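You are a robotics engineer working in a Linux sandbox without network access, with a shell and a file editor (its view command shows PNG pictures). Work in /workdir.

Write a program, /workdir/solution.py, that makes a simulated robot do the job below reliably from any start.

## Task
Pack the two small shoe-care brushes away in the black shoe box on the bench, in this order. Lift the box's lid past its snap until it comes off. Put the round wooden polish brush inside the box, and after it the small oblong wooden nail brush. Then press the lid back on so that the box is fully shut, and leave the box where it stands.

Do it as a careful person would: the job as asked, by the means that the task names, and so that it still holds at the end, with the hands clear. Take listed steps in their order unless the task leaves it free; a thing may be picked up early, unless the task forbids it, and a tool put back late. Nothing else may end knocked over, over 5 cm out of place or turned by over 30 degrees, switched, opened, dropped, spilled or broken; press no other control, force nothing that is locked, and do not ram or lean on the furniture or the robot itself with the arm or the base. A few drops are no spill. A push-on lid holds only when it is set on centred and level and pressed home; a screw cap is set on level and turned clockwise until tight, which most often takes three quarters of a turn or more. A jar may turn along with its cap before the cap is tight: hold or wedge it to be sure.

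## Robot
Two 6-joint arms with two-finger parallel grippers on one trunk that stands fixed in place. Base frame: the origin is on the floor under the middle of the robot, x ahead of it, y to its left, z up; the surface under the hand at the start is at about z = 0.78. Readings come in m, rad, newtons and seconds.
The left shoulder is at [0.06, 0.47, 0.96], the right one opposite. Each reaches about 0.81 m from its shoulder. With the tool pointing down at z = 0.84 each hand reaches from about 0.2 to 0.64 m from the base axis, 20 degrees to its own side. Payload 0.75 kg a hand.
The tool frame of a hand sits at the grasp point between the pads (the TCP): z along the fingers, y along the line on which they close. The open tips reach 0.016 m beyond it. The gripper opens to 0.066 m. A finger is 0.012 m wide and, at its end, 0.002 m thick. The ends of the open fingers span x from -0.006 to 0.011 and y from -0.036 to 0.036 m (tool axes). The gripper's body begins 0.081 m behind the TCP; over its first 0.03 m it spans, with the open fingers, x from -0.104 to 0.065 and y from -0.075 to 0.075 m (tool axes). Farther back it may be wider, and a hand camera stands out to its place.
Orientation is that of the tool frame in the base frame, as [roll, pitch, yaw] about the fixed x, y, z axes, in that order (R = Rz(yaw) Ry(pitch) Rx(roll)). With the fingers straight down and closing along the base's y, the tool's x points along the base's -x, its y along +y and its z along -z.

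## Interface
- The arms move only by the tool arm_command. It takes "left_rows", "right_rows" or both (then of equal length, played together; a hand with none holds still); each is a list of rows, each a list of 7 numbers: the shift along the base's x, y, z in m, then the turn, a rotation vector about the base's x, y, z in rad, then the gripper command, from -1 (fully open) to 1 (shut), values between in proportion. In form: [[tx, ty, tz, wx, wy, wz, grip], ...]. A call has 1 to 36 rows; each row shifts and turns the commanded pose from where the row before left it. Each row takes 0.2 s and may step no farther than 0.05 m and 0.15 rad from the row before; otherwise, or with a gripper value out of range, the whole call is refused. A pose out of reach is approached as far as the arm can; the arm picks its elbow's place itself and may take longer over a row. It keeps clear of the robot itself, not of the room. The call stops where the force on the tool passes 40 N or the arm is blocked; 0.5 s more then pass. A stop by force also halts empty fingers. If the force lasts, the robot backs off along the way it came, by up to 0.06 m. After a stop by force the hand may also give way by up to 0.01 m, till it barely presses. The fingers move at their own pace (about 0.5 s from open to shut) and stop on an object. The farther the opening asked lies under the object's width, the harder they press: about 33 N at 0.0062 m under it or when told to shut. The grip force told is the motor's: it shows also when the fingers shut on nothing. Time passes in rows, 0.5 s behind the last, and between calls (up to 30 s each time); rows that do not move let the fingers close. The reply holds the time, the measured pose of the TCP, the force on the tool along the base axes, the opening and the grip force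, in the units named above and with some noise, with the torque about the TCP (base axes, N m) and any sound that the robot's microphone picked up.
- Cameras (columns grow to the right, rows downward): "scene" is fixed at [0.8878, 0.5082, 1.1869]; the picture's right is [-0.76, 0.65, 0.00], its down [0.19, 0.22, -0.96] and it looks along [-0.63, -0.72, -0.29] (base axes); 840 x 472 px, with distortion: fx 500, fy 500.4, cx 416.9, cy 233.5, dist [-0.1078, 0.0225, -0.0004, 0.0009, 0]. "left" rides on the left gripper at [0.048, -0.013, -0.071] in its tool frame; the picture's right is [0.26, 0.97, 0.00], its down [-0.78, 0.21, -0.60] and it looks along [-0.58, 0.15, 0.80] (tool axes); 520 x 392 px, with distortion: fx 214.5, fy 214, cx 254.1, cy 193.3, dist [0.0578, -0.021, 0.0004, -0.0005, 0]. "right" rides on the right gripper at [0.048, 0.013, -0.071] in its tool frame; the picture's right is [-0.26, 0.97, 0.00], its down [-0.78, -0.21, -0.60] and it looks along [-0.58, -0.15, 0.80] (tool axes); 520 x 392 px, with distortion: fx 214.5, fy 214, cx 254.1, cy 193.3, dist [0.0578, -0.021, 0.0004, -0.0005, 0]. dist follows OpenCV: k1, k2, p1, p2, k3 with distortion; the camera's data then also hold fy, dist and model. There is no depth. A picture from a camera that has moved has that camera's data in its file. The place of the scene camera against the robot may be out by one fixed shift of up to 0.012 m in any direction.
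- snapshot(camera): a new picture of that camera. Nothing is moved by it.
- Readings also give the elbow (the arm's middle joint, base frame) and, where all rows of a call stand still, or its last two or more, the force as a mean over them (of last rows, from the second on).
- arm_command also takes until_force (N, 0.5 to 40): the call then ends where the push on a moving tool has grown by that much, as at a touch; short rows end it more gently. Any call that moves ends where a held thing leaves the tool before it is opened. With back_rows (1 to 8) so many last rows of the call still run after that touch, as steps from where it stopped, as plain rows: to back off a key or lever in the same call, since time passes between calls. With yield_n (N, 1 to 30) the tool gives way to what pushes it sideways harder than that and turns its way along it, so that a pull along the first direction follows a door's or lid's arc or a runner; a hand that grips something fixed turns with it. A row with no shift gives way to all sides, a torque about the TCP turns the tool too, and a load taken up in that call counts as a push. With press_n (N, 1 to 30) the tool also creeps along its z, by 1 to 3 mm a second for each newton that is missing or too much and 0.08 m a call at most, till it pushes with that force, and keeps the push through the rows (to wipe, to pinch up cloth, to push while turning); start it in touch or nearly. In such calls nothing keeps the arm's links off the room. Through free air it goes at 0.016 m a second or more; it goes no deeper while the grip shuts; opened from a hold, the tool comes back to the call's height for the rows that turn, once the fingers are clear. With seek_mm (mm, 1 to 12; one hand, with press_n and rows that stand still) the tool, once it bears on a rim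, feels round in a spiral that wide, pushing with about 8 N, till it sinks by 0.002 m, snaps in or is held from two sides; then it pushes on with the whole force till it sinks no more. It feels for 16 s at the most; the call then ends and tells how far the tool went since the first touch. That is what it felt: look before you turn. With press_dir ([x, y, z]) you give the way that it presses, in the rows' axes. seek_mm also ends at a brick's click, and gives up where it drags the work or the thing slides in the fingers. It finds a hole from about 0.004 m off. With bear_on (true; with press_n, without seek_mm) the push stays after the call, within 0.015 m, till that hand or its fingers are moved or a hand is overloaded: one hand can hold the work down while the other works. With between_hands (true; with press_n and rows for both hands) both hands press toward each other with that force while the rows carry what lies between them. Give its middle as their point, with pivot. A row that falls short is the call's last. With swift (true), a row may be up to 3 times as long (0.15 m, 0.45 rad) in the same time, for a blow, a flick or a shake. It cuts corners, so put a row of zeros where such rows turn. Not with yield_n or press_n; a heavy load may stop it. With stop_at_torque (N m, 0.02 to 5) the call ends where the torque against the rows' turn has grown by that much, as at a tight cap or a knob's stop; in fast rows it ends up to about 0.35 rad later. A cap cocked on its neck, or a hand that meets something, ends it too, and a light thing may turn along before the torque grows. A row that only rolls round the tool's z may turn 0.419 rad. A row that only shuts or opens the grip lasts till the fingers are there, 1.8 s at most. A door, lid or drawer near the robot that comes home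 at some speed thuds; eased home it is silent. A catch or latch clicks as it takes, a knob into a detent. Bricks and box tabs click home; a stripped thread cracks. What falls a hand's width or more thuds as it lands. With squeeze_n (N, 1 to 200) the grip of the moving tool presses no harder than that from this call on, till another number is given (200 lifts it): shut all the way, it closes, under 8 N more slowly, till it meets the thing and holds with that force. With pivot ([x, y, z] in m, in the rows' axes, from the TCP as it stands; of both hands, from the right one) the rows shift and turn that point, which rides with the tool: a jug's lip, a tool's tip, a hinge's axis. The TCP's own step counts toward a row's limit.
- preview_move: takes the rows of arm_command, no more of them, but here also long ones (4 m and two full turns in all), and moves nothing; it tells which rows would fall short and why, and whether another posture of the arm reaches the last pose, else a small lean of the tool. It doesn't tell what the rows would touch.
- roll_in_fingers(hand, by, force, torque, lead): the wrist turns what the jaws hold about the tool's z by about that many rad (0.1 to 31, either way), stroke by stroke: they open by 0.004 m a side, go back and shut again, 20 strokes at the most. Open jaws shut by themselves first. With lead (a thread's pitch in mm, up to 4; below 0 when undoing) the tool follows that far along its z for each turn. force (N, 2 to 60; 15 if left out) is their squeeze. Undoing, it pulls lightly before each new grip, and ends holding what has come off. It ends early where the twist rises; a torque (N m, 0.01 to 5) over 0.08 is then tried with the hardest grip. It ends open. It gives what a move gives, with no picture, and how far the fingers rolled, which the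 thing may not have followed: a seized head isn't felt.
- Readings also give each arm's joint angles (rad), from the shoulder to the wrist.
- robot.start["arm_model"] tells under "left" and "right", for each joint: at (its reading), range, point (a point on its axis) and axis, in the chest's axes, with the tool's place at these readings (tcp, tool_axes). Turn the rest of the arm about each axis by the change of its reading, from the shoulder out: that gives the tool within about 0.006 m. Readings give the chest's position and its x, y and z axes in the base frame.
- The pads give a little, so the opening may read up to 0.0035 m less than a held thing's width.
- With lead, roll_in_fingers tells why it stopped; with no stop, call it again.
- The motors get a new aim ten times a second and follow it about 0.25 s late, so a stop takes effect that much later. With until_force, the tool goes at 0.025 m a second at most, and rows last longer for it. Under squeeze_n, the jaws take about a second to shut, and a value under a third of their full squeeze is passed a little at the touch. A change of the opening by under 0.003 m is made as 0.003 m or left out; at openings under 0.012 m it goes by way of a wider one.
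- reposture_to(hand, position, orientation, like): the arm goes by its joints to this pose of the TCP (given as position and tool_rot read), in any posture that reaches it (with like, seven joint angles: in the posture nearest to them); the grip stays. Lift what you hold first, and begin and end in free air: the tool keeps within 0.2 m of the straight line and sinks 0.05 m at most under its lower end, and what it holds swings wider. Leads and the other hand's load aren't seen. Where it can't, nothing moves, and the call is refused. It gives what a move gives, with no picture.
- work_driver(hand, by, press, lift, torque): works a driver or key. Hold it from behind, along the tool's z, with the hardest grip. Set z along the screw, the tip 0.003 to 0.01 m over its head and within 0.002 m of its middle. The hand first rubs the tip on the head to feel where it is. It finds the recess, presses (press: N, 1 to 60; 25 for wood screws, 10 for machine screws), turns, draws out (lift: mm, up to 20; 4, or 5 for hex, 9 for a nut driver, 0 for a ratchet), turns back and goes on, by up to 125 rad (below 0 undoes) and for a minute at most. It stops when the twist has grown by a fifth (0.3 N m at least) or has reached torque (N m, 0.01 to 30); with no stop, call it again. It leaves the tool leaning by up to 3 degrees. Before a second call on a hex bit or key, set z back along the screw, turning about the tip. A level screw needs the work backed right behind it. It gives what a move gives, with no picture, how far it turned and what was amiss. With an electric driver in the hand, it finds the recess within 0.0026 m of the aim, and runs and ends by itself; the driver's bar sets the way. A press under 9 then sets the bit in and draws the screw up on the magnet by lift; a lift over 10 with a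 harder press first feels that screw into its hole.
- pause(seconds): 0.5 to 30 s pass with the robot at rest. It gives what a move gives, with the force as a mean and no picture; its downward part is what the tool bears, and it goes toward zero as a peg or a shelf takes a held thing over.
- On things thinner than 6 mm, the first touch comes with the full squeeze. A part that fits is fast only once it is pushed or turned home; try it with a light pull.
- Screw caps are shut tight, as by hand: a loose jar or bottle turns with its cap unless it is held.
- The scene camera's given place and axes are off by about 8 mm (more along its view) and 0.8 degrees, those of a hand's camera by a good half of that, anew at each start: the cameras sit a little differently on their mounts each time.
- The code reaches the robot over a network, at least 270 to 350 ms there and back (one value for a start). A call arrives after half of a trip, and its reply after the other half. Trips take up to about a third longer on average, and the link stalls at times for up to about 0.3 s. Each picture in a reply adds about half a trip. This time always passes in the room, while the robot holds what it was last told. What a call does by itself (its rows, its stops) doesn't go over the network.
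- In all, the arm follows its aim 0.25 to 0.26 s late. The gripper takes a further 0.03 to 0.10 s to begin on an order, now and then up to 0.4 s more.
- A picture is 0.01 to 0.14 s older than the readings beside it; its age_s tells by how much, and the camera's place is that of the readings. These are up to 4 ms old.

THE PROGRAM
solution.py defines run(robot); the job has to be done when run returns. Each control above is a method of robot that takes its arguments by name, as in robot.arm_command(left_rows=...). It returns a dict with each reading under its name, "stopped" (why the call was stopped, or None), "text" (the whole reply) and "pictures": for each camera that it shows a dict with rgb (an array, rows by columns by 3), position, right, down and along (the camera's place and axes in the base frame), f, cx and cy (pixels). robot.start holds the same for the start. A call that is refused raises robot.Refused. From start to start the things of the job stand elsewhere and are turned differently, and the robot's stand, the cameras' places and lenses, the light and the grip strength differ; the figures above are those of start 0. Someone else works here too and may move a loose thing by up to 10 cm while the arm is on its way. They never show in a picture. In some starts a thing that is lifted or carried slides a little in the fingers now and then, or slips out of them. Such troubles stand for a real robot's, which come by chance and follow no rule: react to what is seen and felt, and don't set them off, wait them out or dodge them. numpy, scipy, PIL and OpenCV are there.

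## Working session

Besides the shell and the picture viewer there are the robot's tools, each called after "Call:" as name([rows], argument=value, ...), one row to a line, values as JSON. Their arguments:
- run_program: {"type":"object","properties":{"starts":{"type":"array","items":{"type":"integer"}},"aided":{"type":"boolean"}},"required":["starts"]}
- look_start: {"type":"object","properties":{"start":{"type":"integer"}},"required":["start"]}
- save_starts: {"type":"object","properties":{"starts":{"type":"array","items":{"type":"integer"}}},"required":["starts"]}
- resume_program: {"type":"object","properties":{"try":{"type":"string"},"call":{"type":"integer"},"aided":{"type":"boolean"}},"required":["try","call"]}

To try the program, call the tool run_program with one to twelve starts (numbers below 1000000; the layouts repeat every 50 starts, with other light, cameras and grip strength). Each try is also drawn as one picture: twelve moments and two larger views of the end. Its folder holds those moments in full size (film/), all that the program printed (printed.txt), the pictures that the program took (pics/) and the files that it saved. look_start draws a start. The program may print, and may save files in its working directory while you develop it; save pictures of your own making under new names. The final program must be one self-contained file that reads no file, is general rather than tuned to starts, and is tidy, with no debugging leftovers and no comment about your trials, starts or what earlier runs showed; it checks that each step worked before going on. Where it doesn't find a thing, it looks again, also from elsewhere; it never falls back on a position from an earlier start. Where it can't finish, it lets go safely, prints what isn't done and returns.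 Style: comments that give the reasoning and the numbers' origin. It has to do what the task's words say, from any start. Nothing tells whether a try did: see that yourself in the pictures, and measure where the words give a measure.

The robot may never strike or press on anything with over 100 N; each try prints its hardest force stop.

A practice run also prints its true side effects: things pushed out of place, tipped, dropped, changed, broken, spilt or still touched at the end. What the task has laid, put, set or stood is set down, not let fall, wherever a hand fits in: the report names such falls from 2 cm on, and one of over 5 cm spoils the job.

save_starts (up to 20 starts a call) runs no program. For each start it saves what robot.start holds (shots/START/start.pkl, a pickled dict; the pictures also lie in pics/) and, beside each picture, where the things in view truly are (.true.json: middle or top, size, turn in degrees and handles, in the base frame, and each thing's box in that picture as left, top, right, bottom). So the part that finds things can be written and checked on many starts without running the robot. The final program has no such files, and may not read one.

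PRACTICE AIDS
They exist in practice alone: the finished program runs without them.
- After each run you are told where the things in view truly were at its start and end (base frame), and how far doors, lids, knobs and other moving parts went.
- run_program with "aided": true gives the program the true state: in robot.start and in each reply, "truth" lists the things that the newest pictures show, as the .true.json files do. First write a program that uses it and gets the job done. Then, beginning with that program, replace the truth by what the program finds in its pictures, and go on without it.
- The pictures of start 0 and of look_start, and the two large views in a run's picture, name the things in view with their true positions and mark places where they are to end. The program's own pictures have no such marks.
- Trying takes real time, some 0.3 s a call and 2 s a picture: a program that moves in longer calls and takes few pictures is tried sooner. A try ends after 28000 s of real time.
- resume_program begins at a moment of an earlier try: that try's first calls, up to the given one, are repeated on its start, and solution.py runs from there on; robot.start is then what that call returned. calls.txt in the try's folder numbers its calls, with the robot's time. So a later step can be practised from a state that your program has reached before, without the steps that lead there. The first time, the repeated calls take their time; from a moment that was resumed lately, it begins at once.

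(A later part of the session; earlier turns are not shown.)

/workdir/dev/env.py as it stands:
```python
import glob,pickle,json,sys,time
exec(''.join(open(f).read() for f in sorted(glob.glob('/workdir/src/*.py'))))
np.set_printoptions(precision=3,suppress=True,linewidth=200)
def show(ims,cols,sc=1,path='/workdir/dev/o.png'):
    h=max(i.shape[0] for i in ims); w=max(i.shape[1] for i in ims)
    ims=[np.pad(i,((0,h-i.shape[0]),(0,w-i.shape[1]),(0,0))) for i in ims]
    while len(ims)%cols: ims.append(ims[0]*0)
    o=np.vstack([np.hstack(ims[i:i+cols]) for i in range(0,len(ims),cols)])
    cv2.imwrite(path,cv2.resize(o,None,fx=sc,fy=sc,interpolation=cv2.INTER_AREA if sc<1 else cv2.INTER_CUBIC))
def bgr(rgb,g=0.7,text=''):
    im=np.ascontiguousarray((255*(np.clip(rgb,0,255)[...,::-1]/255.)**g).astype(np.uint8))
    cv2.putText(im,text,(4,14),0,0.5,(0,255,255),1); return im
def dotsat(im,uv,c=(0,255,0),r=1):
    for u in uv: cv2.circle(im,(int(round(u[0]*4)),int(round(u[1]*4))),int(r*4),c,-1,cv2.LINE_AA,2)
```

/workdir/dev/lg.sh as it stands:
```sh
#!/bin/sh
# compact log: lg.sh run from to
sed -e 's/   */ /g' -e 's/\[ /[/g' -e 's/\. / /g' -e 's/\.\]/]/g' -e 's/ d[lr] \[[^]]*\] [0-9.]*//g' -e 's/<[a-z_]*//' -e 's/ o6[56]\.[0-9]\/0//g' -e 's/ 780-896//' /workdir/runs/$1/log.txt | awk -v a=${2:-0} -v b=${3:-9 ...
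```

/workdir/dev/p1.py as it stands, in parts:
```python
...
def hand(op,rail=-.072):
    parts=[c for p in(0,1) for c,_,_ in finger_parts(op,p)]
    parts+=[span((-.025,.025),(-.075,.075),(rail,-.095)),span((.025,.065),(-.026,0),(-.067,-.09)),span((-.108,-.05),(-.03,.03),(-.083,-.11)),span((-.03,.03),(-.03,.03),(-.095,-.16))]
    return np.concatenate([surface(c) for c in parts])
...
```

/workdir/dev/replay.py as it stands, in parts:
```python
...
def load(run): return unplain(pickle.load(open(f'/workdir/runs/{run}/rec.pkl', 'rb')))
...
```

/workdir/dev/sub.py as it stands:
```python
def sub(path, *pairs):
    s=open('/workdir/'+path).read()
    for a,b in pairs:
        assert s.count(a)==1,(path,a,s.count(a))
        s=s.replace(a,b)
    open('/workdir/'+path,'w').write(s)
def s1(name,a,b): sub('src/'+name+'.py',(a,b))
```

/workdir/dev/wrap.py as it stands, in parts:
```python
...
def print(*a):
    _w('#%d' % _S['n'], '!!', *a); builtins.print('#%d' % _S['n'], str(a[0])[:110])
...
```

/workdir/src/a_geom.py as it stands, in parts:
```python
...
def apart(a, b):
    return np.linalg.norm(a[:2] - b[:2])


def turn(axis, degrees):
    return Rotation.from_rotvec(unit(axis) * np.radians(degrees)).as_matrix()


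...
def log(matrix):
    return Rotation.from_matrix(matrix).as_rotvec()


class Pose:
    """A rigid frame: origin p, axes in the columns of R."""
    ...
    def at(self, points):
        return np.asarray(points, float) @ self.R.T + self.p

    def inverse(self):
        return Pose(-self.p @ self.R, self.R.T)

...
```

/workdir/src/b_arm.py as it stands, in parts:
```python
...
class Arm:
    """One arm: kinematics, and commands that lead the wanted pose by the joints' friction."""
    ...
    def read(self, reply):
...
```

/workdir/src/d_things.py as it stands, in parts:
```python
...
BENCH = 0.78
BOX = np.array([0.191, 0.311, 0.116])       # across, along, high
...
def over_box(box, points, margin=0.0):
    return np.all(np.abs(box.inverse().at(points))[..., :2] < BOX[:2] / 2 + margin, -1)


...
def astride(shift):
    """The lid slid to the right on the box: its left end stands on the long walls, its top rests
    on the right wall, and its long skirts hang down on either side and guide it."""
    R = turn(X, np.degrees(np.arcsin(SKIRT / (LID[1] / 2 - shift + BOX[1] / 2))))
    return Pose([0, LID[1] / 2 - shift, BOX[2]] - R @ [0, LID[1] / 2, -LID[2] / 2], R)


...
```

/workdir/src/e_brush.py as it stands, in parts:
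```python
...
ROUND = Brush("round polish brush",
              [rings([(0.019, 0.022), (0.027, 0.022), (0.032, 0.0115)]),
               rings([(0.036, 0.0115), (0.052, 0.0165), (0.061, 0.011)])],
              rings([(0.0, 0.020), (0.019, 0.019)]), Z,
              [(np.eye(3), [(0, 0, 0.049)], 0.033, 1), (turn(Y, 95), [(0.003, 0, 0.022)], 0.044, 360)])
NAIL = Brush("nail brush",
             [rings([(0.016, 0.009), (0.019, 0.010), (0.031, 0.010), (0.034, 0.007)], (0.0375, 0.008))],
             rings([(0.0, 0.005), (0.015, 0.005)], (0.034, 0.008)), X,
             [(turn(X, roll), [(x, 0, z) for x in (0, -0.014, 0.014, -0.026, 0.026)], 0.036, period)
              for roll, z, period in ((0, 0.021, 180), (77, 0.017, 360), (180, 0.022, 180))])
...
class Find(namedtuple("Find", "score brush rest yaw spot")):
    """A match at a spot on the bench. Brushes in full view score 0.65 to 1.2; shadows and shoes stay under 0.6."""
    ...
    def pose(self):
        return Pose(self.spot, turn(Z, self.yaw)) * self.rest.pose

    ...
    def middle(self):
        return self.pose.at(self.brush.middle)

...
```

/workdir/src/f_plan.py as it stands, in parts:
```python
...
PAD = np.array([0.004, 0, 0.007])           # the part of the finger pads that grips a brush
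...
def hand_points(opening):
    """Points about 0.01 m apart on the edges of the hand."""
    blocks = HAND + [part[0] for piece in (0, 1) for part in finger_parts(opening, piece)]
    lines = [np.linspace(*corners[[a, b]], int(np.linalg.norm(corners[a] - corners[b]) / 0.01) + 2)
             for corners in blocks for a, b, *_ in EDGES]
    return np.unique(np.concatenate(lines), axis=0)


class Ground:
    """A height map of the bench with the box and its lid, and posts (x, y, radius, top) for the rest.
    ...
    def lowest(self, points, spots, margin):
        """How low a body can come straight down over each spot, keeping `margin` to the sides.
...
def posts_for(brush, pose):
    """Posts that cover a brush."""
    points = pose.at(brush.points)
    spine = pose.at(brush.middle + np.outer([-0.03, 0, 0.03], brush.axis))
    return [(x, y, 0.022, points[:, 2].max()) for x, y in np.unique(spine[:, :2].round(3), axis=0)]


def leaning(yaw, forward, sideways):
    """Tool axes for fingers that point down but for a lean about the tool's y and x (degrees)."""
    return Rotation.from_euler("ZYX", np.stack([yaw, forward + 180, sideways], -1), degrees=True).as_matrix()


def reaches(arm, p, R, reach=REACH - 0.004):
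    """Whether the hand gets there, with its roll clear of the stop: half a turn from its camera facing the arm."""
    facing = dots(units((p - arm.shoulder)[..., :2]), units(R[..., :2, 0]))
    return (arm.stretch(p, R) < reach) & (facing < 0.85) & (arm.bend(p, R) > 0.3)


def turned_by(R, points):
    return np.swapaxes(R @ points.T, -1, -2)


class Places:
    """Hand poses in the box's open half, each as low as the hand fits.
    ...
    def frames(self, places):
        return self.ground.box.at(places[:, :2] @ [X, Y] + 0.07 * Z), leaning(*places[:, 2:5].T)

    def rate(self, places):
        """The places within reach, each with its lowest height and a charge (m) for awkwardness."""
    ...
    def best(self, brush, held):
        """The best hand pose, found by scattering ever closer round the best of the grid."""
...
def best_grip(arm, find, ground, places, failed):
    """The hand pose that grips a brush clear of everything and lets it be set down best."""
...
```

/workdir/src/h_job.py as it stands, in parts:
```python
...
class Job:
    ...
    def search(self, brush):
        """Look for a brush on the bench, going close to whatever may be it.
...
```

```bash
cd /workdir; for s in 119 50; do n=$(grep -n "place hand" runs/030_start$s/log.txt | tail -1 | sed 's/.*#\([0-9]*\).*/\1/'); sh dev/lg.sh 030_start$s $((n-8)) $((n+12)) 190 | grep -v sight; echo; done; grep -h "place hand" runs/030_*/log.txt | sed 's/  */ /g'
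```

```text
#95 brushes nail0 [353 87 780] y126 s1.13 v1.00
#96 174s travel L[333 114 882] F[0 -2 6] | 
#97 brushes~ nail0 [355 86 780] y125 s1.03 v1.00
#98 178s pick L[344 105 853] F[-7 11 3] | 
#99 brushes~ nail0 [354 89 780] y125 s0.92 v0.93
#100 180s pick L[344 98 808] F[2 -2 7] o60.0/0 | 
#101 182s pick L[348 101 807] F[5 -4 -1] o60.0/0 | 
#102 183s pick L[348 101 808] F[2 0 0] o34.8/33 | nail[355 90 797 y-54 t0 780-814]
#103 185s pick L[349 102 846] F[0 0 -11] o34.8/33 | nail[355 90 836 y-54 t0 819-853]
#103 place hand [474 -62 867] brush [481 -59 852] tilt 42 stretch 0.592
#104 192s travel L[472 -63 985] F[-14 21 -4] o34.8/33 | nail[479 -60 968 y61 t54 919-1017]
#107 194s put L[475 -65 987] F[21 -27 3] o34.8/33 | nail[486 -61 971 y59 t56 921-1021]
#108 196s put L[474 -63 991] F[20 -26 3] o34.8/33 | nail[485 -59 975 y58 t56 925-1025]
#109 197s put L[475 -62 995] F[0 -2 -9] o34.8/33 | nail[486 -58 979 y58 t56 929-1029]
#110 200s put L[474 -62 889] F[-22 26 -2] o34.8/33 | nail[483 -55 873 y67 t43 826-919]
#111 202s put L[475 -64 870] F[-22 25 -2] o34.8/33 | nail[484 -56 853 y68 t43 807-900]
#111 miss [0 1 -3] [0.8 0.5 0 ]
#112 203s put L[475 -64 872] F[-21 25 0] o48.8/0 | nail[491 -70 801 y80 t0 784-818]
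#113 206s put L[479 -66 998] F[20 -22 3] o48.8/0 | 
#113 miss [-4 1 2] [11.7 9.4 -0.7]
#114 208s travel L[509 20 995] F[2 -4 6] | 
#115 brushes roun0 [436 -68 780] y10 s1.14 v1.00 nail0 [489 -72 780] y82 s0.82 v1.00
end lid[465 -151 882 y-91 t0 864-900] box[465 -151 838 y-90 t0] round[436 -58 815 y8 t0 784-846] nail[489 -69 801 y79 t0 784-818]

#91 167s travel L[460 70 998] F[5 -6 5] | 
#92 brushes nail0 [473 127 780] y118 s1.16 v1.00
#93 176s travel L[452 164 871] F[4 -2 6] | 
#94 brushes~ nail0 [470 128 780] y117 s0.96 v0.84
#95 179s pick L[456 150 847] F[-12 10 4] | 
#96 brushes~ nail0 [470 127 780] y118 s0.88 v0.80
#97 182s pick L[463 139 808] F[5 -2 6] o60.0/0 | 
#98 184s pick L[462 138 808] F[4 -1 6] o35.1/29 | nail[473 133 797 y118 t0 780-814]
#99 186s pick L[461 138 844] F[-3 2 -11] o35.0/30 | nail[472 133 833 y118 t0 816-851]
#99 place hand [529 -14 860] brush [534 -12 844] tilt 49 stretch 0.589
#100 193s travel L[529 -19 996] F[-20 25 -8] o35.0/29 | nail[547 -11 984 y-125 t61 934-1034]
#103 196s put L[527 -16 997] F[8 -10 -2] o35.0/29 | nail[547 -9 985 y-125 t61 934-1035]
#104 197s put L[525 -14 992] F[20 -23 1] o35.0/29 | nail[545 -6 979 y-124 t60 929-1029]
#105 198s put L[527 -13 998] F[6 -6 -5] o35.0/29 | nail[546 -6 985 y-125 t60 935-1035]
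#106 202s put L[525 -12 879] F[-24 27 -3] o35.0/29 | nail[542 -3 865 y-113 t48 817-913]
#107 203s put L[525 -17 864] F[-15 16 0] o35.0/29 | nail[542 -8 850 y-114 t49 801-899]
#107 miss [1 4 -4] [0.9 0.5 0.7]
#108 205s put L[525 -16 866] F[-4 4 0] o49.0/0 | nail[552 -22 801 y-100 t0 784-818]
#109 208s put L[529 -17 995] F[1 -1 -8] o49.0/0 | 
#109 miss [-4 0 5] [8.9 9.5 1.6]
#110 211s travel L[461 -18 986] F[3 -4 6] | 
#111 brushes roun0 [475 -25 780] y-11 s0.91 v1.00 nail0 [541 -28 780] y83 s0.82 v1.00
end lid[515 -99 882 y-90 t0 864-900] box[515 -99 838 y-90 t0] round[484 -15 815 y117 t0 784-846] nail[552 -19 801 y-100 t0 784-818]

#85 place hand [485. -52. 844.] brush [489. -48. 820.] tilt 6 stretch 0.584
#107 place hand [432. 0. 827.] brush [432. -5. 819.] tilt 6 stretch 0.586
#80 place hand [432. -49. 841.] brush [433. -49. 815.] tilt 1 stretch 0.589
#103 place hand [471. 8. 831.] brush [477. -8. 817.] tilt 35 stretch 0.586
#77 place hand [476. -68. 869.] brush [474. -66. 846.] tilt 12 stretch 0.592
#99 place hand [498. -53. 869.] brush [509. -47. 843.] tilt 61 stretch 0.592
#78 place hand [439. -74. 861.] brush [439. -70. 836.] tilt 7 stretch 0.591
#103 place hand [474. -62. 867.] brush [481. -59. 852.] tilt 42 stretch 0.592
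#84 place hand [496. 5. 840.] brush [501. -1. 816.] tilt 8 stretch 0.589
#106 place hand [442. -2. 831.] brush [441. -7. 820.] tilt 7 stretch 0.587
#78 place hand [482. -26. 856.] brush [481. -26. 831.] tilt 0 stretch 0.591
#99 place hand [529. -14. 860.] brush [534. -12. 844.] tilt 49 stretch 0.589
#83 place hand [453. -29. 848.] brush [459. -32. 826.] tilt 6 stretch 0.590
#104 place hand [500. 17. 844.] brush [505. 1. 829.] tilt 24 stretch 0.587
#78 place hand [461. -36. 852.] brush [455. -40. 827.] tilt 3 stretch 0.590
#101 place hand [505. -12. 854.] brush [512. -5. 826.] tilt 55 stretch 0.590
#79 place hand [461. -8. 842.] brush [462. -4. 819.] tilt 9 stretch 0.576
#101 place hand [419. 57. 825.] brush [417. 42. 812.] tilt 20 stretch 0.571
#77 place hand [408. -83. 854.] brush [413. -89. 828.] tilt 5 stretch 0.590
#100 place hand [443. -53. 855.] brush [446. -47. 827.] tilt 57 stretch 0.591
#77 place hand [470. -23. 854.] brush [464. -21. 829.] tilt 18 stretch 0.588
#98 place hand [502. 11. 846.] brush [508. -6. 833.] tilt 23 stretch 0.589
#80 place hand [490. 37. 838.] brush [492. 31. 815.] tilt 1 stretch 0.588
#104 place hand [436. 57. 829.] brush [437. 41. 814.] tilt 21 stretch 0.575
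```

```bash
cd /workdir; ls runs/030_start119 | grep -v jpg; export OMP_NUM_THREADS=1 OPENBLAS_NUM_THREADS=1; cat > dev/p6.py <<'E'
exec(open('/workdir/dev/env.py').read())
def desc(h):
    z=h.R[:,2]; return '%s lean%2.0f'%(np.round(h.p*1000),np.degrees(np.arccos(-z[2])))
lid=astride(.13); st=pickle.load(open(f'shots/15/start.pkl','rb'))
def held(B,g,f):
    R=leaning(0,f,0); return Pose(np.array(g)-R@PAD,R).inverse()
for bx in ((.46,-.1),(.51,-.1),(.46,-.15),(.51,-.15)):
  box=Pose([bx[0]+.004,bx[1]+.005,BENCH])
  for side in ('left','right'):
    arm=Arm(side,st); P=Places(arm,Ground(box,lid,[],BOX[2]),.048)
    res=[]
    for f in (-20,-10,0,10):
        h=held(ROUND,(0,0,.049),f); pl=P.best(ROUND,h); bp=pl*h; res.append((bp.at(ROUND.middle)[2]+.0008*np.degrees(np.arccos(min(1,bp.R[2,2]))),pl,bp))
    _,pl,bp=min(res,key=lambda r:r[0])
    o='%s %s round %s fall %.0f |'%(bx,side[0],desc(box.inverse()*pl),1000*(bp.at(ROUND.middle)[2]-.783-ROUND.middle[2]))
    P=Places(arm,Ground(box,lid,posts_for(ROUND,Pose([*bp.p[:2],.783])),BOX[2]),.048)
    for x,f in ((0,0),(.014,30),(.026,30),(.026,40),(.032,40),(-.026,-40)):
        h=held(NAIL,(x,0,.021),f); pl=P.best(NAIL,h); bp=pl*h
        o+=' (%.0f,%d) %.0f/z%.0f'%(x*1000,f,1000*(bp.at(NAIL.middle)[2]-.783-NAIL.middle[2]),1000*(pl.p[2]-.78))
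    print(o)
E
python3 dev/p6.py
```

```text
calls.txt
film
film.png
log.txt
pics
printed.txt
rec.pkl
solution.py
(0.46, -0.1) l round [-24.  97.  58.] lean10 fall 0 | (0,0) 29/z59 (14,30) 21/z56 (26,30) 17/z58 (26,40) 19/z62 (32,40) 20/z66 (-26,-40) 25/z73
(0.46, -0.1) r round [-25. 122.  62.] lean15 fall 2 | (0,0) 51/z82 (14,30) 40/z79 (26,30) 26/z70 (26,40) 24/z71 (32,40) 24/z75 (-26,-40) 36/z86
(0.51, -0.1) l round [-17. 110.  62.] lean14 fall 4 | (0,0) 51/z81 (14,30) 44/z85 (26,30) 36/z87 (26,40) 32/z85 (32,40) 27/z85 (-26,-40) 33/z83
(0.51, -0.1) r round [-55.  93.  87.] lean17 fall 27 | (0,0) 56/z87 (14,30) 46/z83 (26,30) 36/z83 (26,40) 37/z83 (32,40) 28/z83 (-26,-40) 43/z89
(0.46, -0.15) l round [-36. 107.  73.] lean17 fall 14 | (0,0) 49/z78 (14,30) 42/z81 (26,30) 35/z84 (26,40) 31/z84 (32,40) 26/z85 (-26,-40) 32/z78
(0.46, -0.15) r round [-32.  94.  59.] lean 7 fall 1 | (0,0) 20/z50 (14,30) 17/z53 (26,30) 18/z59 (26,40) 20/z64 (32,40) 20/z67 (-26,-40) 25/z68
(0.51, -0.15) l round [-14. 112.  85.] lean25 fall 26 | (0,0) 60/z91 (14,30) 50/z92 (26,30) 38/z91 (26,40) 38/z92 (32,40) 33/z92 (-26,-40) 42/z90
(0.51, -0.15) r round [-33. 126.  61.] lean16 fall 1 | (0,0) 46/z77 (14,30) 30/z68 (26,30) 21/z67 (26,40) 24/z71 (32,40) 24/z77 (-26,-40) 31/z74
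```

```bash
cd /workdir; export OMP_NUM_THREADS=1 OPENBLAS_NUM_THREADS=1; cat > dev/p7.py <<'E'
# planner on random far layouts: planned falls
exec(open('/workdir/dev/env.py').read())
if len(sys.argv)>3: exec(open(sys.argv[3]).read())
def desc(h):
    z=h.R[:,2]; return '%s l%2.0f'%(np.round(h.p*1000).astype(int),np.degrees(np.arccos(-z[2])))
lid=astride(.13); st=pickle.load(open(f'shots/15/start.pkl','rb')); arm=Arm('left',st)
rng=np.random.default_rng(int(sys.argv[1])); out=[]
for k in range(int(sys.argv[2])):
    bx=[(.51,-.1),(.46,-.15),(.51,-.15)][k%3]; box=Pose([bx[0]+.004+rng.normal()*.004,bx[1]+.003+rng.normal()*.004,BENCH],turn(Z,rng.normal()*1.5))
    while True:
        r=np.array([rng.uniform(.5,.64),rng.uniform(.05,.25),BENCH]); n=np.array([rng.uniform(.28,.57),rng.uniform(.07,.29),BENCH])
        if apart(r,n)>.11 and not over_box(box,r,.045) and not over_box(box,n,.065): break
    F={ROUND:Find(1,ROUND,ROUND.rests[0],0,r),NAIL:Find(1,NAIL,NAIL.rests[0],rng.uniform(0,180),n)}
    if k==1: F[NAIL]=Find(1,NAIL,NAIL.rests[0],125,np.array([.354,.089,BENCH]))
    o='%s'%(bx,); bench=posts_for(NAIL,F[NAIL].pose); inside=[]; falls=[]; t=time.time()
    for B in (ROUND,NAIL):
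        P=Places(arm,Ground(box,lid,inside,BOX[2]),F[B].rest.width+.013); h=best_grip(arm,F[B],Ground(box,lid,bench),P,[])
        if h is None: o+=' NONE'; falls.append(99); continue
        held=h.inverse()*F[B].pose; pl=P.best(B,held); bp=pl*held; falls.append(1000*(bp.at(B.middle)[2]-.783-B.middle[2]))
        o+=' | grip l%2.0f off%2.0f at %s t%2.0f fall %2.0f'%(np.degrees(np.arccos(-h.R[2,2])),1000*np.linalg.norm((h.at(PAD)-F[B].pose.p)[:2]),desc(box.inverse()*pl),np.degrees(np.arccos(min(1,bp.R[2,2]))),falls[-1])
        inside=posts_for(B,Pose([*bp.at(B.middle)[:2],.783])); bench=[]
    d=F[NAIL].spot[:2]-[.06,.47]
    if os.environ.get('V') or falls[1]>38: print(o,'reach %.2f axis %.0f'%(np.linalg.norm(d),abs((F[NAIL].yaw-np.degrees(np.arctan2(d[1],d[0]))+90)%180-90)),'%.0fs'%(time.time()-t))
    out.append(falls)
out=np.array(out); print('round',np.round(np.sort(out[:,0])).astype(int)); print('nail',np.round(np.sort(out[:,1])).astype(int))
E
grep -n "^import\|^from" dev/env.py; (python3 dev/p7.py 1 12 > /tmp/a.txt &  python3 dev/p7.py 2 12 > /tmp/b.txt; wait); cat /tmp/a.txt /tmp/b.txt
```

```text
1:import glob,pickle,json,sys,timeTraceback (most recent call last):
  File "/workdir/dev/p7.py", line 23, in <module>
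    if os.environ.get('V') or falls[1]>38: print(o,'reach %.2f axis %.0f'%(np.linalg.norm(d),abs((F[NAIL].yaw-np.degrees(np.arctan2(d[1],d[0]))+90)%180-90)),'%.0fs'%(time.time()-t))
       ^^
NameError: name 'os' is not defined. Did you mean: 'o'? Or did you forget to import 'os'?
Traceback (most recent call last):
  File "/workdir/dev/p7.py", line 23, in <module>
    if os.environ.get('V') or falls[1]>38: print(o,'reach %.2f axis %.0f'%(np.linalg.norm(d),abs((F[NAIL].yaw-np.degrees(np.arctan2(d[1],d[0]))+90)%180-90)),'%.0fs'%(time.time()-t))
       ^^
NameError: name 'os' is not defined. Did you mean: 'o'? Or did you forget to import 'os'?
```

```bash
cd /workdir; export OMP_NUM_THREADS=1 OPENBLAS_NUM_THREADS=1; sed -i '1s/time$/time,os/' dev/env.py; (python3 dev/p7.py 1 12 > /tmp/a.txt &  python3 dev/p7.py 2 12 > /tmp/b.txt; wait); cat /tmp/a.txt /tmp/b.txt
```

```text
(0.46, -0.15) | grip l20 off 0 at [-35 108  75] l18 t 2 fall 15 | grip l20 off26 at [10 85 82] l26 t41 fall 40 reach 0.48 axis 3 3s
(0.51, -0.15) | grip l30 off 0 at [-37 106  89] l28 t 2 fall 29 | grip l30 off26 at [-9 91 94] l31 t57 fall 44 reach 0.51 axis 83 8s
(0.46, -0.15) | grip l16 off 0 at [-54  71  75] l20 t 7 fall 17 | grip l30 off 0 at [-13 107  71] l18 t45 fall 42 reach 0.52 axis 12 4s
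(0.51, -0.15) | grip l30 off 0 at [-30 105  88] l27 t 5 fall 29 | grip l30 off14 at [-18  85  98] l31 t 3 fall 66 reach 0.47 axis 28 4s
(0.51, -0.1) | grip l30 off 0 at [-22 108  71] l15 t17 fall 12 | grip l32 off26 at [-31  74  90] l26 t54 fall 38 reach 0.38 axis 7 4s
(0.51, -0.15) | grip l30 off 0 at [-26  89  92] l30 t 0 fall 32 | grip l30 off26 at [ -7  98 100] l33 t62 fall 48 reach 0.43 axis 65 7s
(0.46, -0.15) | grip l20 off 0 at [-34 105  78] l20 t 3 fall 19 | grip l30 off26 at [ 4 93 94] l28 t57 fall 43 reach 0.41 axis 36 7s
(0.51, -0.15) | grip l30 off 0 at [-37 105  89] l28 t 2 fall 29 | grip l30 off26 at [-7 93 94] l31 t57 fall 44 reach 0.51 axis 48 7s
round [ 9 10 12 15 15 16 17 19 29 29 29 32]
nail [25 32 33 36 38 40 42 43 44 44 48 66]
(0.46, -0.15) | grip l30 off 0 at [-38 101  75] l19 t11 fall 16 | grip l20 off26 at [ 8 86 82] l26 t41 fall 39 reach 0.48 axis 3 3s
(0.51, -0.15) | grip l30 off 0 at [-29 103  89] l28 t 2 fall 29 | grip l30 off26 at [-33  80  94] l31 t57 fall 44 reach 0.44 axis 73 8s
(0.51, -0.15) | grip l30 off 0 at [-26  89  90] l29 t 1 fall 30 | grip l30 off26 at [-7 98 99] l33 t61 fall 47 reach 0.39 axis 42 7s
(0.46, -0.15) | grip l20 off 0 at [-23  80  76] l19 t 1 fall 16 | grip l30 off14 at [31 95 78] l28 t47 fall 41 reach 0.54 axis 27 4s
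(0.51, -0.15) | grip l23 off 0 at [-16 112  85] l25 t 3 fall 25 | grip l32 off26 at [-35  77  93] l30 t59 fall 41 reach 0.59 axis 88 5s
(0.51, -0.15) | grip l40 off 0 at [-46  81  91] l28 t18 fall 32 | grip l30 off14 at [-27 105  90] l25 t53 fall 52 reach 0.55 axis 21 3s
round [ 7 12 15 16 16 16 16 17 25 29 30 32]
nail [32 32 35 36 36 36 39 41 41 44 47 52]
```

```bash
cd /workdir; cat > dev/falls.py <<'E'
import glob,re,sys
for d in sorted(glob.glob('runs/'+sys.argv[1]+'_*')):
    L=open(d+'/log.txt').read().split('\n'); last={}; o=''; plan=None
    for l in L:
        if 'place hand' in l: plan=re.findall(r'brush \[\s*(\S+)\s+(\S+)\s+(\S+)\s*\]',l.replace('. ',' ').replace('.]',']'))[0][2]
        for n in ('round','nail'):
            m=re.search(n+r'\[(-?\d+) (-?\d+) (\d+) y\S+ t(\d+) (\d+)-(\d+)',l)
            if m:
                v=list(map(int,m.groups()))
                if n in last and 's put' in l and re.search(r'o\d+\.\d/0 ',l) and last[n][2]<900 and abs(last[n][0]-v[0])<60 and n not in o: o+=' | %s plan %s z %d drop %d gap %d tilt %d->%d'%(n,plan,last[n][2],last[n][2]-v[2],last[n][4]-784,last[n][3],v[3])
                last[n]=v
    print(d[5:].ljust(13),o)
E
python3 dev/falls.py 030; python3 dev/falls.py 028
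```

```text
030_start103   | round plan 820 z 824 drop 9 gap 5 tilt 7->0 | nail plan 819 z 816 drop 15 gap 10 tilt 6->0
030_start108   | round plan 815 z 819 drop 4 gap 3 tilt 1->0 | nail plan 817 z 820 drop 19 gap -4 tilt 33->0
030_start114   | round plan 846 z 850 drop 35 gap 30 tilt 12->0 | nail plan 843 z 847 drop 46 gap 11 tilt 63->0
030_start119   | round plan 836 z 842 drop 27 gap 24 tilt 6->0 | nail plan 852 z 853 drop 52 gap 23 tilt 43->0
030_start15    | round plan 816 z 820 drop 5 gap -2 tilt 14->0 | nail plan 820 z 814 drop 13 gap 7 tilt 7->0
030_start50    | round plan 831 z 833 drop 18 gap 18 tilt 1->0 | nail plan 844 z 850 drop 49 gap 17 tilt 49->0
030_start55    | round plan 826 z 824 drop 9 gap 6 tilt 7->0 | nail plan 829 z 827 drop 26 gap 7 tilt 23->0
030_start56    | round plan 827 z 831 drop 16 gap 14 tilt 5->0 | nail plan 826 z 830 drop 29 gap -6 tilt 56->0
030_start62    | round plan 819 z 820 drop 5 gap 1 tilt 9->0 | nail plan 812 z 812 drop 11 gap -2 tilt 17->0
030_start63    | round plan 828 z 836 drop 21 gap 17 tilt 8->0 | nail plan 827 z 829 drop 28 gap -6 tilt 55->0
030_start67    | round plan 829 z 822 drop 7 gap 0 tilt 18->0 | nail plan 833 z 830 drop 29 gap 8 tilt 28->0
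030_start68    | round plan 815 z 819 drop 4 gap 2 tilt 3->0 | nail plan 814 z 817 drop 16 gap -3 tilt 24->0
028_start0     | round plan 830 z 828 drop 13 gap 8 tilt 11->0 | nail plan 837 z 839 drop 38 gap 6 tilt 48->0
028_start1     | round plan 821 z 828 drop 13 gap 11 tilt 4->0 | nail plan 811 z 812 drop 11 gap 7 tilt 9->0
028_start12    | round plan 816 z 820 drop 5 gap 0 tilt 10->0 | nail plan 813 z 816 drop 15 gap -2 tilt 22->0
028_start15   
028_start16    | nail plan 828 z 829 drop 28 gap 6 tilt 33->0
028_start18    | round plan 814 z 816 drop 1 gap 0 tilt 3->0 | nail plan 816 z 810 drop 9 gap -2 tilt 18->0
028_start2     | round plan 814 z 816 drop 1 gap 0 tilt 2->0 | nail plan 818 z 822 drop 21 gap -4 tilt 35->0
028_start4     | round plan 816 z 823 drop 8 gap 5 tilt 7->0 | nail plan 805 z 808 drop 7 gap 6 tilt 3->0
028_start5     | round plan 823 z 824 drop 9 gap 8 tilt 4->0 | nail plan 832 z 834 drop 33 gap 12 tilt 31->0
028_start64    | round plan 845 z 845 drop 30 gap 25 tilt 11->0 | nail plan 843 z 837 drop 36 gap 2 tilt 58->0
028_start69    | round plan 832 z 832 drop 17 gap 10 tilt 16->0 | nail plan 840 z 840 drop 39 gap 10 tilt 41->0
028_start7     | round plan 814 z 817 drop 2 gap 1 tilt 2->0 | nail plan 820 z 817 drop 16 gap 11 tilt 9->0
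```

```bash
cd /workdir; grep -l "left the tool" runs/*/log.txt; for d in $(grep -l "left the tool" runs/02[0-5]*/log.txt | xargs -n1 dirname); do r=$(basename $d); n=$(grep "left the tool" $d/log.txt | head -1 | sed 's/#\([0-9]*\).*/\1/'); echo == $r; sh dev/lg.sh $r $((n-6)) $((n+1)) 170 | grep -v -e sight -e miss; done
```

```text
runs/018_start12/log.txt
runs/019_start12/log.txt
runs/021_start0/log.txt
runs/021_start14/log.txt
runs/021_start51/log.txt
runs/023_start6/log.txt
runs/025_start6/log.txt
runs/025_start9/log.txt
runs/029_start13/log.txt
runs/029_start14/log.txt
runs/029_start3/log.txt
== 021_start0
#36 58s lift_lid R[504 -311 935] F[-15 1 6] o34.8/33 | lid[495 -139 960 y-85 t13 901-1019]
#37 61s lift_lid R[505 -310 909] F[-16 2 7] o34.8/34 | lid[494 -138 935 y-84 t13 874-996]
#38 62s lift_lid R[517 -311 908] F[-17 0 7] o34.8/33 | lid[507 -138 934 y-85 t13 873-994] box[517 -96 838 y-89 t0]
#39 64s lift_lid R[518 -311 898] F[-15 1 11] o34.8/33 | lid[509 -139 927 y-85 t13 870-984] box[516 -97 838 y-89 t0]
#40 >> ['stopped in row 5 (right hand): the held thing left the tool; the commanded pose is now the measured one']
#40 67s lift_lid R[517 -312 879] F[-3 0 0] o0.0/23 | lid[513 -119 896 y-88 t7 859-932] box[512 -84 838 y-88 t0]
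#41 69s lift_lid R[517 -312 879] F[-1 0 0] | 
end lid[517 -253 871 y-88 t28 780-961] box[512 -80 838 y-88 t0] round[572 146 811 y137 t0 780-842] nail[475 135 797 y118 t0 780-814]
== 021_start14
#38 61s lift_lid R[486 -356 935] F[-14 3 6] o34.7/33 | lid[501 -184 960 y-88 t11 907-1013]
#39 62s lift_lid R[486 -355 932] F[4 -2 3] o34.7/32 | lid[502 -183 956 y-88 t10 904-1007]
#40 64s lift_lid R[486 -355 906] F[-13 3 6] o34.7/33 | lid[501 -183 932 y-88 t11 879-984]
#41 66s lift_lid R[498 -357 906] F[-15 1 7] o34.7/33 | lid[514 -184 931 y-89 t11 879-983] box[517 -148 838 y-89 t0]
#42 68s lift_lid R[498 -357 898] F[-13 2 9] o34.8/33 | lid[513 -185 925 y-88 t10 875-975] box[517 -148 838 y-89 t0 780-897]
#43 >> ['stopped in row 5 (right hand): the held thing left the tool; the commanded pose is now the measured one']
#43 70s lift_lid R[497 -356 885] F[-5 1 0] o0.0/27 | lid[517 -167 897 y-89 t6 861-932] box[517 -147 838 y-89 t0]
#44 72s lift_lid R[496 -356 885] F[-3 1 0] | 
end lid[513 -130 882 y-90 t0 864-900] box[513 -130 838 y-90 t0] round[497 0 815 y19 t0 784-846] nail[516 -87 829 y-22 t71 778-879]
== 021_start51
#97 brushes nail0 [267 145] c0.91 v0.50
#98 173s pick L[285 153 849] F[0 -1 5] | 
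#99 brushes nail0 [263 143] c0.93 v0.91
#100 177s pick L[279 150 810] F[3 -3 6] o59.8/0 | 
#101 brushes nail0 [262 143] c0.94 v0.73
#102 179s pick L[279 150 809] F[-2 4 6] o34.9/33 | 
#103 >> ['stopped in row 4 (left hand): the held thing left the tool; the commanded pose is now the measured one']
#103 182s pick L[280 151 849] F[1 -1 1] o0.0/25 | nail[267 152 797 y21 t0 780-814]
#103 !! Setback: stopped in row 4 (left hand): the held thing left the tool
#104 184s travel L[254 195 1043] F[11 -13 4] | 
end lid[467 -39 882 y-90 t0 864-900] box[467 -39 838 y-90 t0] round[457 11 815 y-5 t0 784-846] nail[508 65 801 y94 t0 784-818]
== 023_start6
#97 brushes nail0 [364 67] c0.92 v0.88
#98 173s pick L[380 112 848] F[3 -2 5] | 
#99 brushes nail0 [365 68] c0.91 v0.91
#100 175s pick L[378 100 809] F[4 -2 5] o59.9/0 | 
#101 brushes nail0 [365 68] c0.91 v0.58
#102 178s pick L[377 101 807] F[-2 2 4] o35.1/25 | nail[366 73 797 y69 t0 780-814]
#103 >> ['stopped in row 4 (left hand): the held thing left the tool; the commanded pose is now the measured one']
#103 180s pick L[378 100 846] F[-2 1 -1] o0.0/18 | nail[368 74 797 y72 t0 780-814]
#103 !! Setback: stopped in row 4 (left hand): the held thing left the tool
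#104 184s travel L[253 195 1050] F[9 -12 3] | 
end lid[516 -231 885 y-90 t11 838-932] box[516 -95 838 y-90 t0] round[506 20 815 y141 t0 784-846] nail[501 -55 801 y-48 t0 784-818]
== 025_start6
#111 219s pick L[377 102 853] F[3 -1 5] | 
#112 brushes~ nail0 [362 64] y68 s1.01 v1.00
#113 222s pick L[370 91 810] F[4 -2 5] o59.9/0 | 
#114 223s pick L[372 89 811] F[-12 8 3] o59.9/0 | 
#115 brushes~ nail0 [362 64] y69 s0.74 v1.00
#116 225s pick L[373 88 811] F[-1 1 5] o35.1/25 | nail[368 72 797 y68 t0 780-814]
#117 >> ['stopped in row 4 (left hand): the held thing left the tool; the commanded pose is now the measured one']
#117 228s pick L[374 88 851] F[-2 2 0] o0.0/18 | 
#117 !! Setback: stopped in row 4 (left hand): the held thing left the tool
#118 233s travel L[253 192 1047] F[8 -11 4] | 
end lid[513 -236 885 y-89 t11 839-932] box[513 -102 838 y-89 t0] round[459 -39 815 y163 t0 784-846] nail[355 266 797 y-153 t77 776-819]
== 025_start9
#35 58s lift_lid R[468 -254 933] F[-16 2 4] o35.0/28 | lid[438 -83 962 y-82 t12 906-1019]
#36 60s lift_lid R[468 -254 910] F[-12 0 6] o35.0/29 | lid[438 -83 941 y-82 t12 883-998]
#37 62s lift_lid R[477 -254 906] F[-16 0 6] o35.0/29 | lid[448 -82 935 y-82 t11 882-988]
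#38 64s lift_lid R[484 -254 900] F[-17 1 6] o35.0/29 | lid[457 -82 932 y-83 t10 884-979]
#39 65s lift_lid R[482 -254 894] F[9 1 4] o35.0/28 | lid[459 -82 929 y-84 t12 878-981]
#40 >> ['stopped in row 4 (right hand): the held thing left the tool; the commanded pose is now the measured one']
#40 68s lift_lid R[476 -255 880] F[-1 1 0] o0.0/21 | lid[459 -85 962 y-86 t35 853-1071] box[462 -25 838 y-89 t0]
#41 69s lift_lid R[476 -255 880] F[-7 0 2] | lid[456 -60 911 y-86 t5 878-944]
end lid[426 -256 868 y-102 t24 779-957] box[463 -39 838 y-90 t0] round[517 193 811 y-172 t0 780-842] nail[358 251 797 y-81 t0 780-814]
```

```bash
cd /workdir; export OMP_NUM_THREADS=1 OPENBLAS_NUM_THREADS=1; sed 's/,BOX\[2\])/,.06)/g; s/(.left.,.right.)/("left",)/' dev/p6.py > /tmp/p6.py; python3 /tmp/p6.py
```

```text
(0.46, -0.1) l round [-22.  96.  58.] lean10 fall 0 | (0,0) 19/z48 (14,30) 15/z49 (26,30) 16/z56 (26,40) 19/z60 (32,40) 19/z65 (-26,-40) 26/z74
(0.51, -0.1) l round [-31. 101.  68.] lean19 fall 8 | (0,0) 30/z58 (14,30) 37/z79 (26,30) 28/z81 (26,40) 26/z79 (32,40) 28/z86 (-26,-40) 27/z76
(0.46, -0.15) l round [-34.  98.  68.] lean19 fall 8 | (0,0) 30/z58 (14,30) 37/z78 (26,30) 28/z80 (26,40) 26/z79 (32,40) 27/z85 (-26,-40) 24/z71
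(0.51, -0.15) l round [-12.  98.  82.] lean29 fall 22 | (0,0) 56/z82 (14,30) 46/z88 (26,30) 38/z90 (26,40) 37/z90 (32,40) 30/z89 (-26,-40) 34/z81
```

```bash
cd /workdir; export OMP_NUM_THREADS=1 OPENBLAS_NUM_THREADS=1; cat > dev/p8.py <<'E'
exec(open('/workdir/dev/env.py').read())
lid=astride(.13); st=pickle.load(open(f'shots/15/start.pkl','rb')); arm=Arm('left',st); rng=np.random.default_rng(0)
for bx in ((.51,-.1),(.51,-.15)):
  box=Pose([bx[0]+.004,bx[1]+.005,BENCH])
  for around in (BOX[2],.03):
   g=Ground(box,lid,[],around); pts=hand_points(.048)
   for margin in (.006,):
    def ev(P):
        sp=box.at(P[:,:2]@[X,Y]+.07*Z); R=leaning(*P[:,2:5].T); ok=reaches(arm,sp,R)&(np.abs(P[:,0])<.08)&(P[:,1]<.14)
        P,sp,R=P[ok],sp[ok],R[ok]
        return np.c_[P[:,:5],np.concatenate([g.lowest(turned_by(R[k:k+3000],pts),sp[k:k+3000,:2],margin) for k in range(0,len(P),3000)])-BENCH]
    A=ev(rng.uniform([-.08,.03,-180,-55,-45],[.08,.14,180,55,45],(300000,5)))
    for y0 in range(-180,180,30):
        B=A[(A[:,2]>y0)&(A[:,2]<y0+30)]
        if not len(B): continue
        for s in (1,.7,.5,.3,.2,.1):
            B=B[np.argsort(B[:,5])[:30]]; T=np.repeat(B[:,:5],30,0); B=np.r_[B,ev(T+s*np.array([.01,.01,8,6,6])*rng.standard_normal(T.shape))]
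        b=B[B[:,5].argmin()]; print(bx,around,np.round(b*[1e3,1e3,1,1,1,1e3]).astype(int))
E
python3 dev/p8.py
```

```text
(0.51, -0.1) 0.116 [ -57   78 -181    5  -13   71]
(0.51, -0.1) 0.116 [-14  96 -99  -9 -15  71]
(0.51, -0.1) 0.116 [-16 108 -88  -9 -11  68]
(0.51, -0.1) 0.116 [-26 107 -90 -12  -6  67]
(0.51, -0.1) 0.116 [-11 107 -80 -12 -11  71]
(0.51, -0.1) 0.116 [-46  83   3  -8  12  72]
(0.51, -0.1) 0.116 [-51  83   2  -7  12  71]
(0.51, -0.1) 0.116 [-17  99  83  11  12  66]
(0.51, -0.1) 0.116 [-18 109  91  10  10  62]
(0.51, -0.1) 0.116 [-16 109  91  10  10  63]
(0.51, -0.1) 0.116 [-60  78 181   2 -15  71]
(0.51, -0.1) 0.03 [ -28  140 -173   15   -2   53]
(0.51, -0.1) 0.03 [ -16   91 -102  -11  -14   69]
(0.51, -0.1) 0.03 [-79 105 -94  -9  -4  56]
(0.51, -0.1) 0.03 [-79 110 -91  -8  -4  59]
(0.51, -0.1) 0.03 [-15 101 -86 -15  -7  66]
(0.51, -0.1) 0.03 [-47 139  -4  -5  -1  54]
(0.51, -0.1) 0.03 [-56  80  -1  -6  12  71]
(0.51, -0.1) 0.03 [-5 82 84 25  9 62]
(0.51, -0.1) 0.03 [ 30 109  91   5  31  30]
(0.51, -0.1) 0.03 [ 25 104  89   7  27  29]
(0.51, -0.1) 0.03 [-26 140 177  21   6  55]
(0.51, -0.15) 0.116 [ -54   73 -181   18  -20   88]
(0.51, -0.15) 0.116 [-10  97 -95 -18 -24  89]
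(0.51, -0.15) 0.116 [-14 111 -85 -19 -15  85]
(0.51, -0.15) 0.116 [-18 110 -87 -20 -15  85]
(0.51, -0.15) 0.116 [-18 105 -82 -25  -8  88]
(0.51, -0.15) 0.116 [-53  73  -7 -21  17  88]
(0.51, -0.15) 0.116 [-49  74  -2 -19  19  88]
(0.51, -0.15) 0.116 [-19 102  83  18  19  87]
(0.51, -0.15) 0.116 [-15 115  94  18  16  84]
(0.51, -0.15) 0.116 [-15 114  92  17  17  84]
(0.51, -0.15) 0.116 [-58  71 173  19 -18  87]
(0.51, -0.15) 0.03 [ -40  140 -179   17   -4   54]
(0.51, -0.15) 0.03 [ -32   74 -170   21  -23   87]
(0.51, -0.15) 0.03 [-79 105 -97 -17  -3  64]
(0.51, -0.15) 0.03 [-79  94 -86 -18  -4  65]
(0.51, -0.15) 0.03 [ -6  99 -84 -26 -14  82]
(0.51, -0.15) 0.03 [-30 139  -9 -26  -3  77]
(0.51, -0.15) 0.03 [-36 139   2 -22   2  70]
(0.51, -0.15) 0.03 [-19  88  79  24  18  82]
(0.51, -0.15) 0.03 [-79 104  83  15   6  53]
(0.51, -0.15) 0.03 [-78  80  90  29  -3  64]
(0.51, -0.15) 0.03 [-48  75 175  25 -14  86]
```

```bash
cd /workdir; export OMP_NUM_THREADS=1 OPENBLAS_NUM_THREADS=1; cat > /tmp/ed.py <<'E'
from sub import s1 as sub
sub('f_plan','''        self.coarse = rated[np.argsort(rated[:, 5] + rated[:, 6])[:6000]]
''','''        rated, random = rated[np.argsort(rated[:, 5:].sum(1))[:3000]], np.random.default_rng(0)
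        # Each of the lowest places is bettered on its own, so that they stay as varied as they are.
        for _ in range(12):
            tries = self.rate(rated[:, :5] + 0.3 * self.STEPS * random.standard_normal((len(rated), 5)))
            rated = np.where(tries[:, 5:].sum(1, keepdims=True) < rated[:, 5:].sum(1, keepdims=True), tries, rated)
        self.varied = rated
        # For each spot of the grid, how low the hand still gets once a brush stands there.
        spots = np.unique(self.GRID[:, :2], axis=0)
        free = np.linalg.norm(spots[:, None] - rated[:, :2], axis=-1) > 0.065
        left_over = np.where(free, rated[:, 5], 1).min(1)
        self.loss = NearestNDInterpolator(spots, left_over - left_over.min())
''')
sub('f_plan','''        rated = np.concatenate([self.rate(part) for part in np.array_split(self.GRID, 100)])
''','''        rated = np.concatenate([self.rate(part) for part in np.array_split(self.GRID, 100)])
''')
sub('f_plan','''        """The places within reach, each with its lowest height and a charge (m) for awkwardness."""
        spots, R = self.frames(places)
        near = reaches(self.arm, spots, R)
        places, spots, R = places[near], spots[near], R[near]
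        points = turned_by(R, self.points)
        tight, roomy = (self.ground.lowest(points, spots[:, :2], margin) for margin in (0.006, 0.012))
        heights = np.where(roomy < tight + 0.006, roomy, tight)
        charges = (0.006 * (heights < roomy) + np.abs(places[:, 3:5]) @ [0.0001, 0.0002]
''','''        """The places, each with its lowest height (2 m if out of reach) and a charge (m) for awkwardness."""
        spots, R = self.frames(places)
        near = reaches(self.arm, spots, R)
        points = turned_by(R[near], self.points)
        tight, roomy = np.full((2, len(places)), 2.0)
        tight[near], roomy[near] = (self.ground.lowest(points, spots[near, :2], margin) for margin in (0.006, 0.012))
        heights = np.where(roomy < tight + 0.006, roomy, tight)
        charges = (0.006 * (heights < roomy) + np.abs(places[:, 3:5]) @ [0.0001, 0.0002]
''')
sub('f_plan','''        costs = fall + 20 * fall ** 2 + rated[:, 6] + np.minimum(tilt, 45) * (0.0008 if brush is ROUND else 0.00005)
        if brush is ROUND:
            # The spot where the hand gets lowest is kept free for the flatter nail brush.
            kept = self.frames(self.coarse[:1])[0]
            costs += 0.4 * (0.07 - np.linalg.norm((spots + middles - kept)[:, :2], axis=1)).clip(0)
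''','''        costs = fall + 800 * fall ** 3 + rated[:, 6] + np.minimum(tilt, 45) * (0.0008 if brush is ROUND else 0.00005)
        if brush is ROUND:
            # The flatter nail brush, which comes next, has more need of a low hand.
            costs += 2.5 * self.loss(rated[:, :2])
''')
sub('f_plan','self.coarse, np.random','self.varied, np.random')
sub('f_plan','places.coarse','places.varied')
sub('f_plan','40 * off_middle','25 * off_middle')
sub('f_plan','round the best of the grid','round the best so far')
sub('e_brush','(0, -0.014, 0.014, -0.026, 0.026)','(0, -0.014, 0.014, -0.024, 0.024, -0.031, 0.031)')
sub('a_geom','from scipy.ndimage','from scipy.interpolate import NearestNDInterpolator\nfrom scipy.ndimage')
E
cd dev; PYTHONPATH=. python3 /tmp/ed.py; cd ..; sed -i 's/falls\[1\]>38/falls[1]>35/' dev/p7.py; (python3 dev/p7.py 1 12 > /tmp/a.txt &  python3 dev/p7.py 2 12 > /tmp/b.txt; wait); cat /tmp/a.txt /tmp/b.txt
```

```text
(0.46, -0.15) | grip l23 off 0 at [-47  74  74] l20 t10 fall 15 | grip l23 off14 at [-13 108  72] l17 t24 fall 40 reach 0.48 axis 3 4s
(0.51, -0.15) | grip l30 off 0 at [ -4 109  90] l27 t13 fall 30 | grip l30 off31 at [-26  83  93] l30 t60 fall 36 reach 0.51 axis 83 8s
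(0.46, -0.15) | grip l12 off 0 at [-61  75  78] l20 t 8 fall 20 | grip l32 off24 at [-9 93 79] l22 t53 fall 35 reach 0.52 axis 12 5s
(0.51, -0.15) | grip l23 off 0 at [ -5 113  88] l27 t 5 fall 28 | grip l32 off31 at [-33  81  93] l30 t50 fall 42 reach 0.47 axis 28 5s
(0.51, -0.15) | grip l32 off 0 at [-15 108  89] l27 t 6 fall 29 | grip l30 off31 at [-33  77  95] l31 t61 fall 38 reach 0.43 axis 65 8s
round [ 6 15 15 18 19 19 20 24 28 29 30 31]
nail [24 25 28 30 30 31 33 35 36 38 40 42]
(0.46, -0.15) | grip l23 off 0 at [  6 113  74] l20 t 6 fall 16 | grip l20 off31 at [-22  83  86] l23 t42 fall 38 reach 0.48 axis 3 4s
(0.51, -0.15) | grip l23 off 0 at [ -3 113  89] l27 t 5 fall 29 | grip l30 off31 at [-25  84  93] l30 t60 fall 36 reach 0.44 axis 73 8s
(0.51, -0.15) | grip l32 off 0 at [ -5 112  90] l28 t 8 fall 30 | grip l32 off31 at [-24  84  92] l30 t62 fall 36 reach 0.39 axis 42 8s
(0.51, -0.15) | grip l23 off 0 at [-55  73  87] l26 t 6 fall 28 | grip l32 off31 at [-25  88  94] l30 t60 fall 37 reach 0.59 axis 88 6s
(0.51, -0.15) | grip l41 off 0 at [ -4 112  90] l28 t17 fall 31 | grip l30 off24 at [-37  82  92] l29 t54 fall 48 reach 0.55 axis 21 4s
round [11 12 13 13 15 16 17 23 28 29 30 31]
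nail [21 24 24 25 25 26 26 36 36 37 38 48]
```

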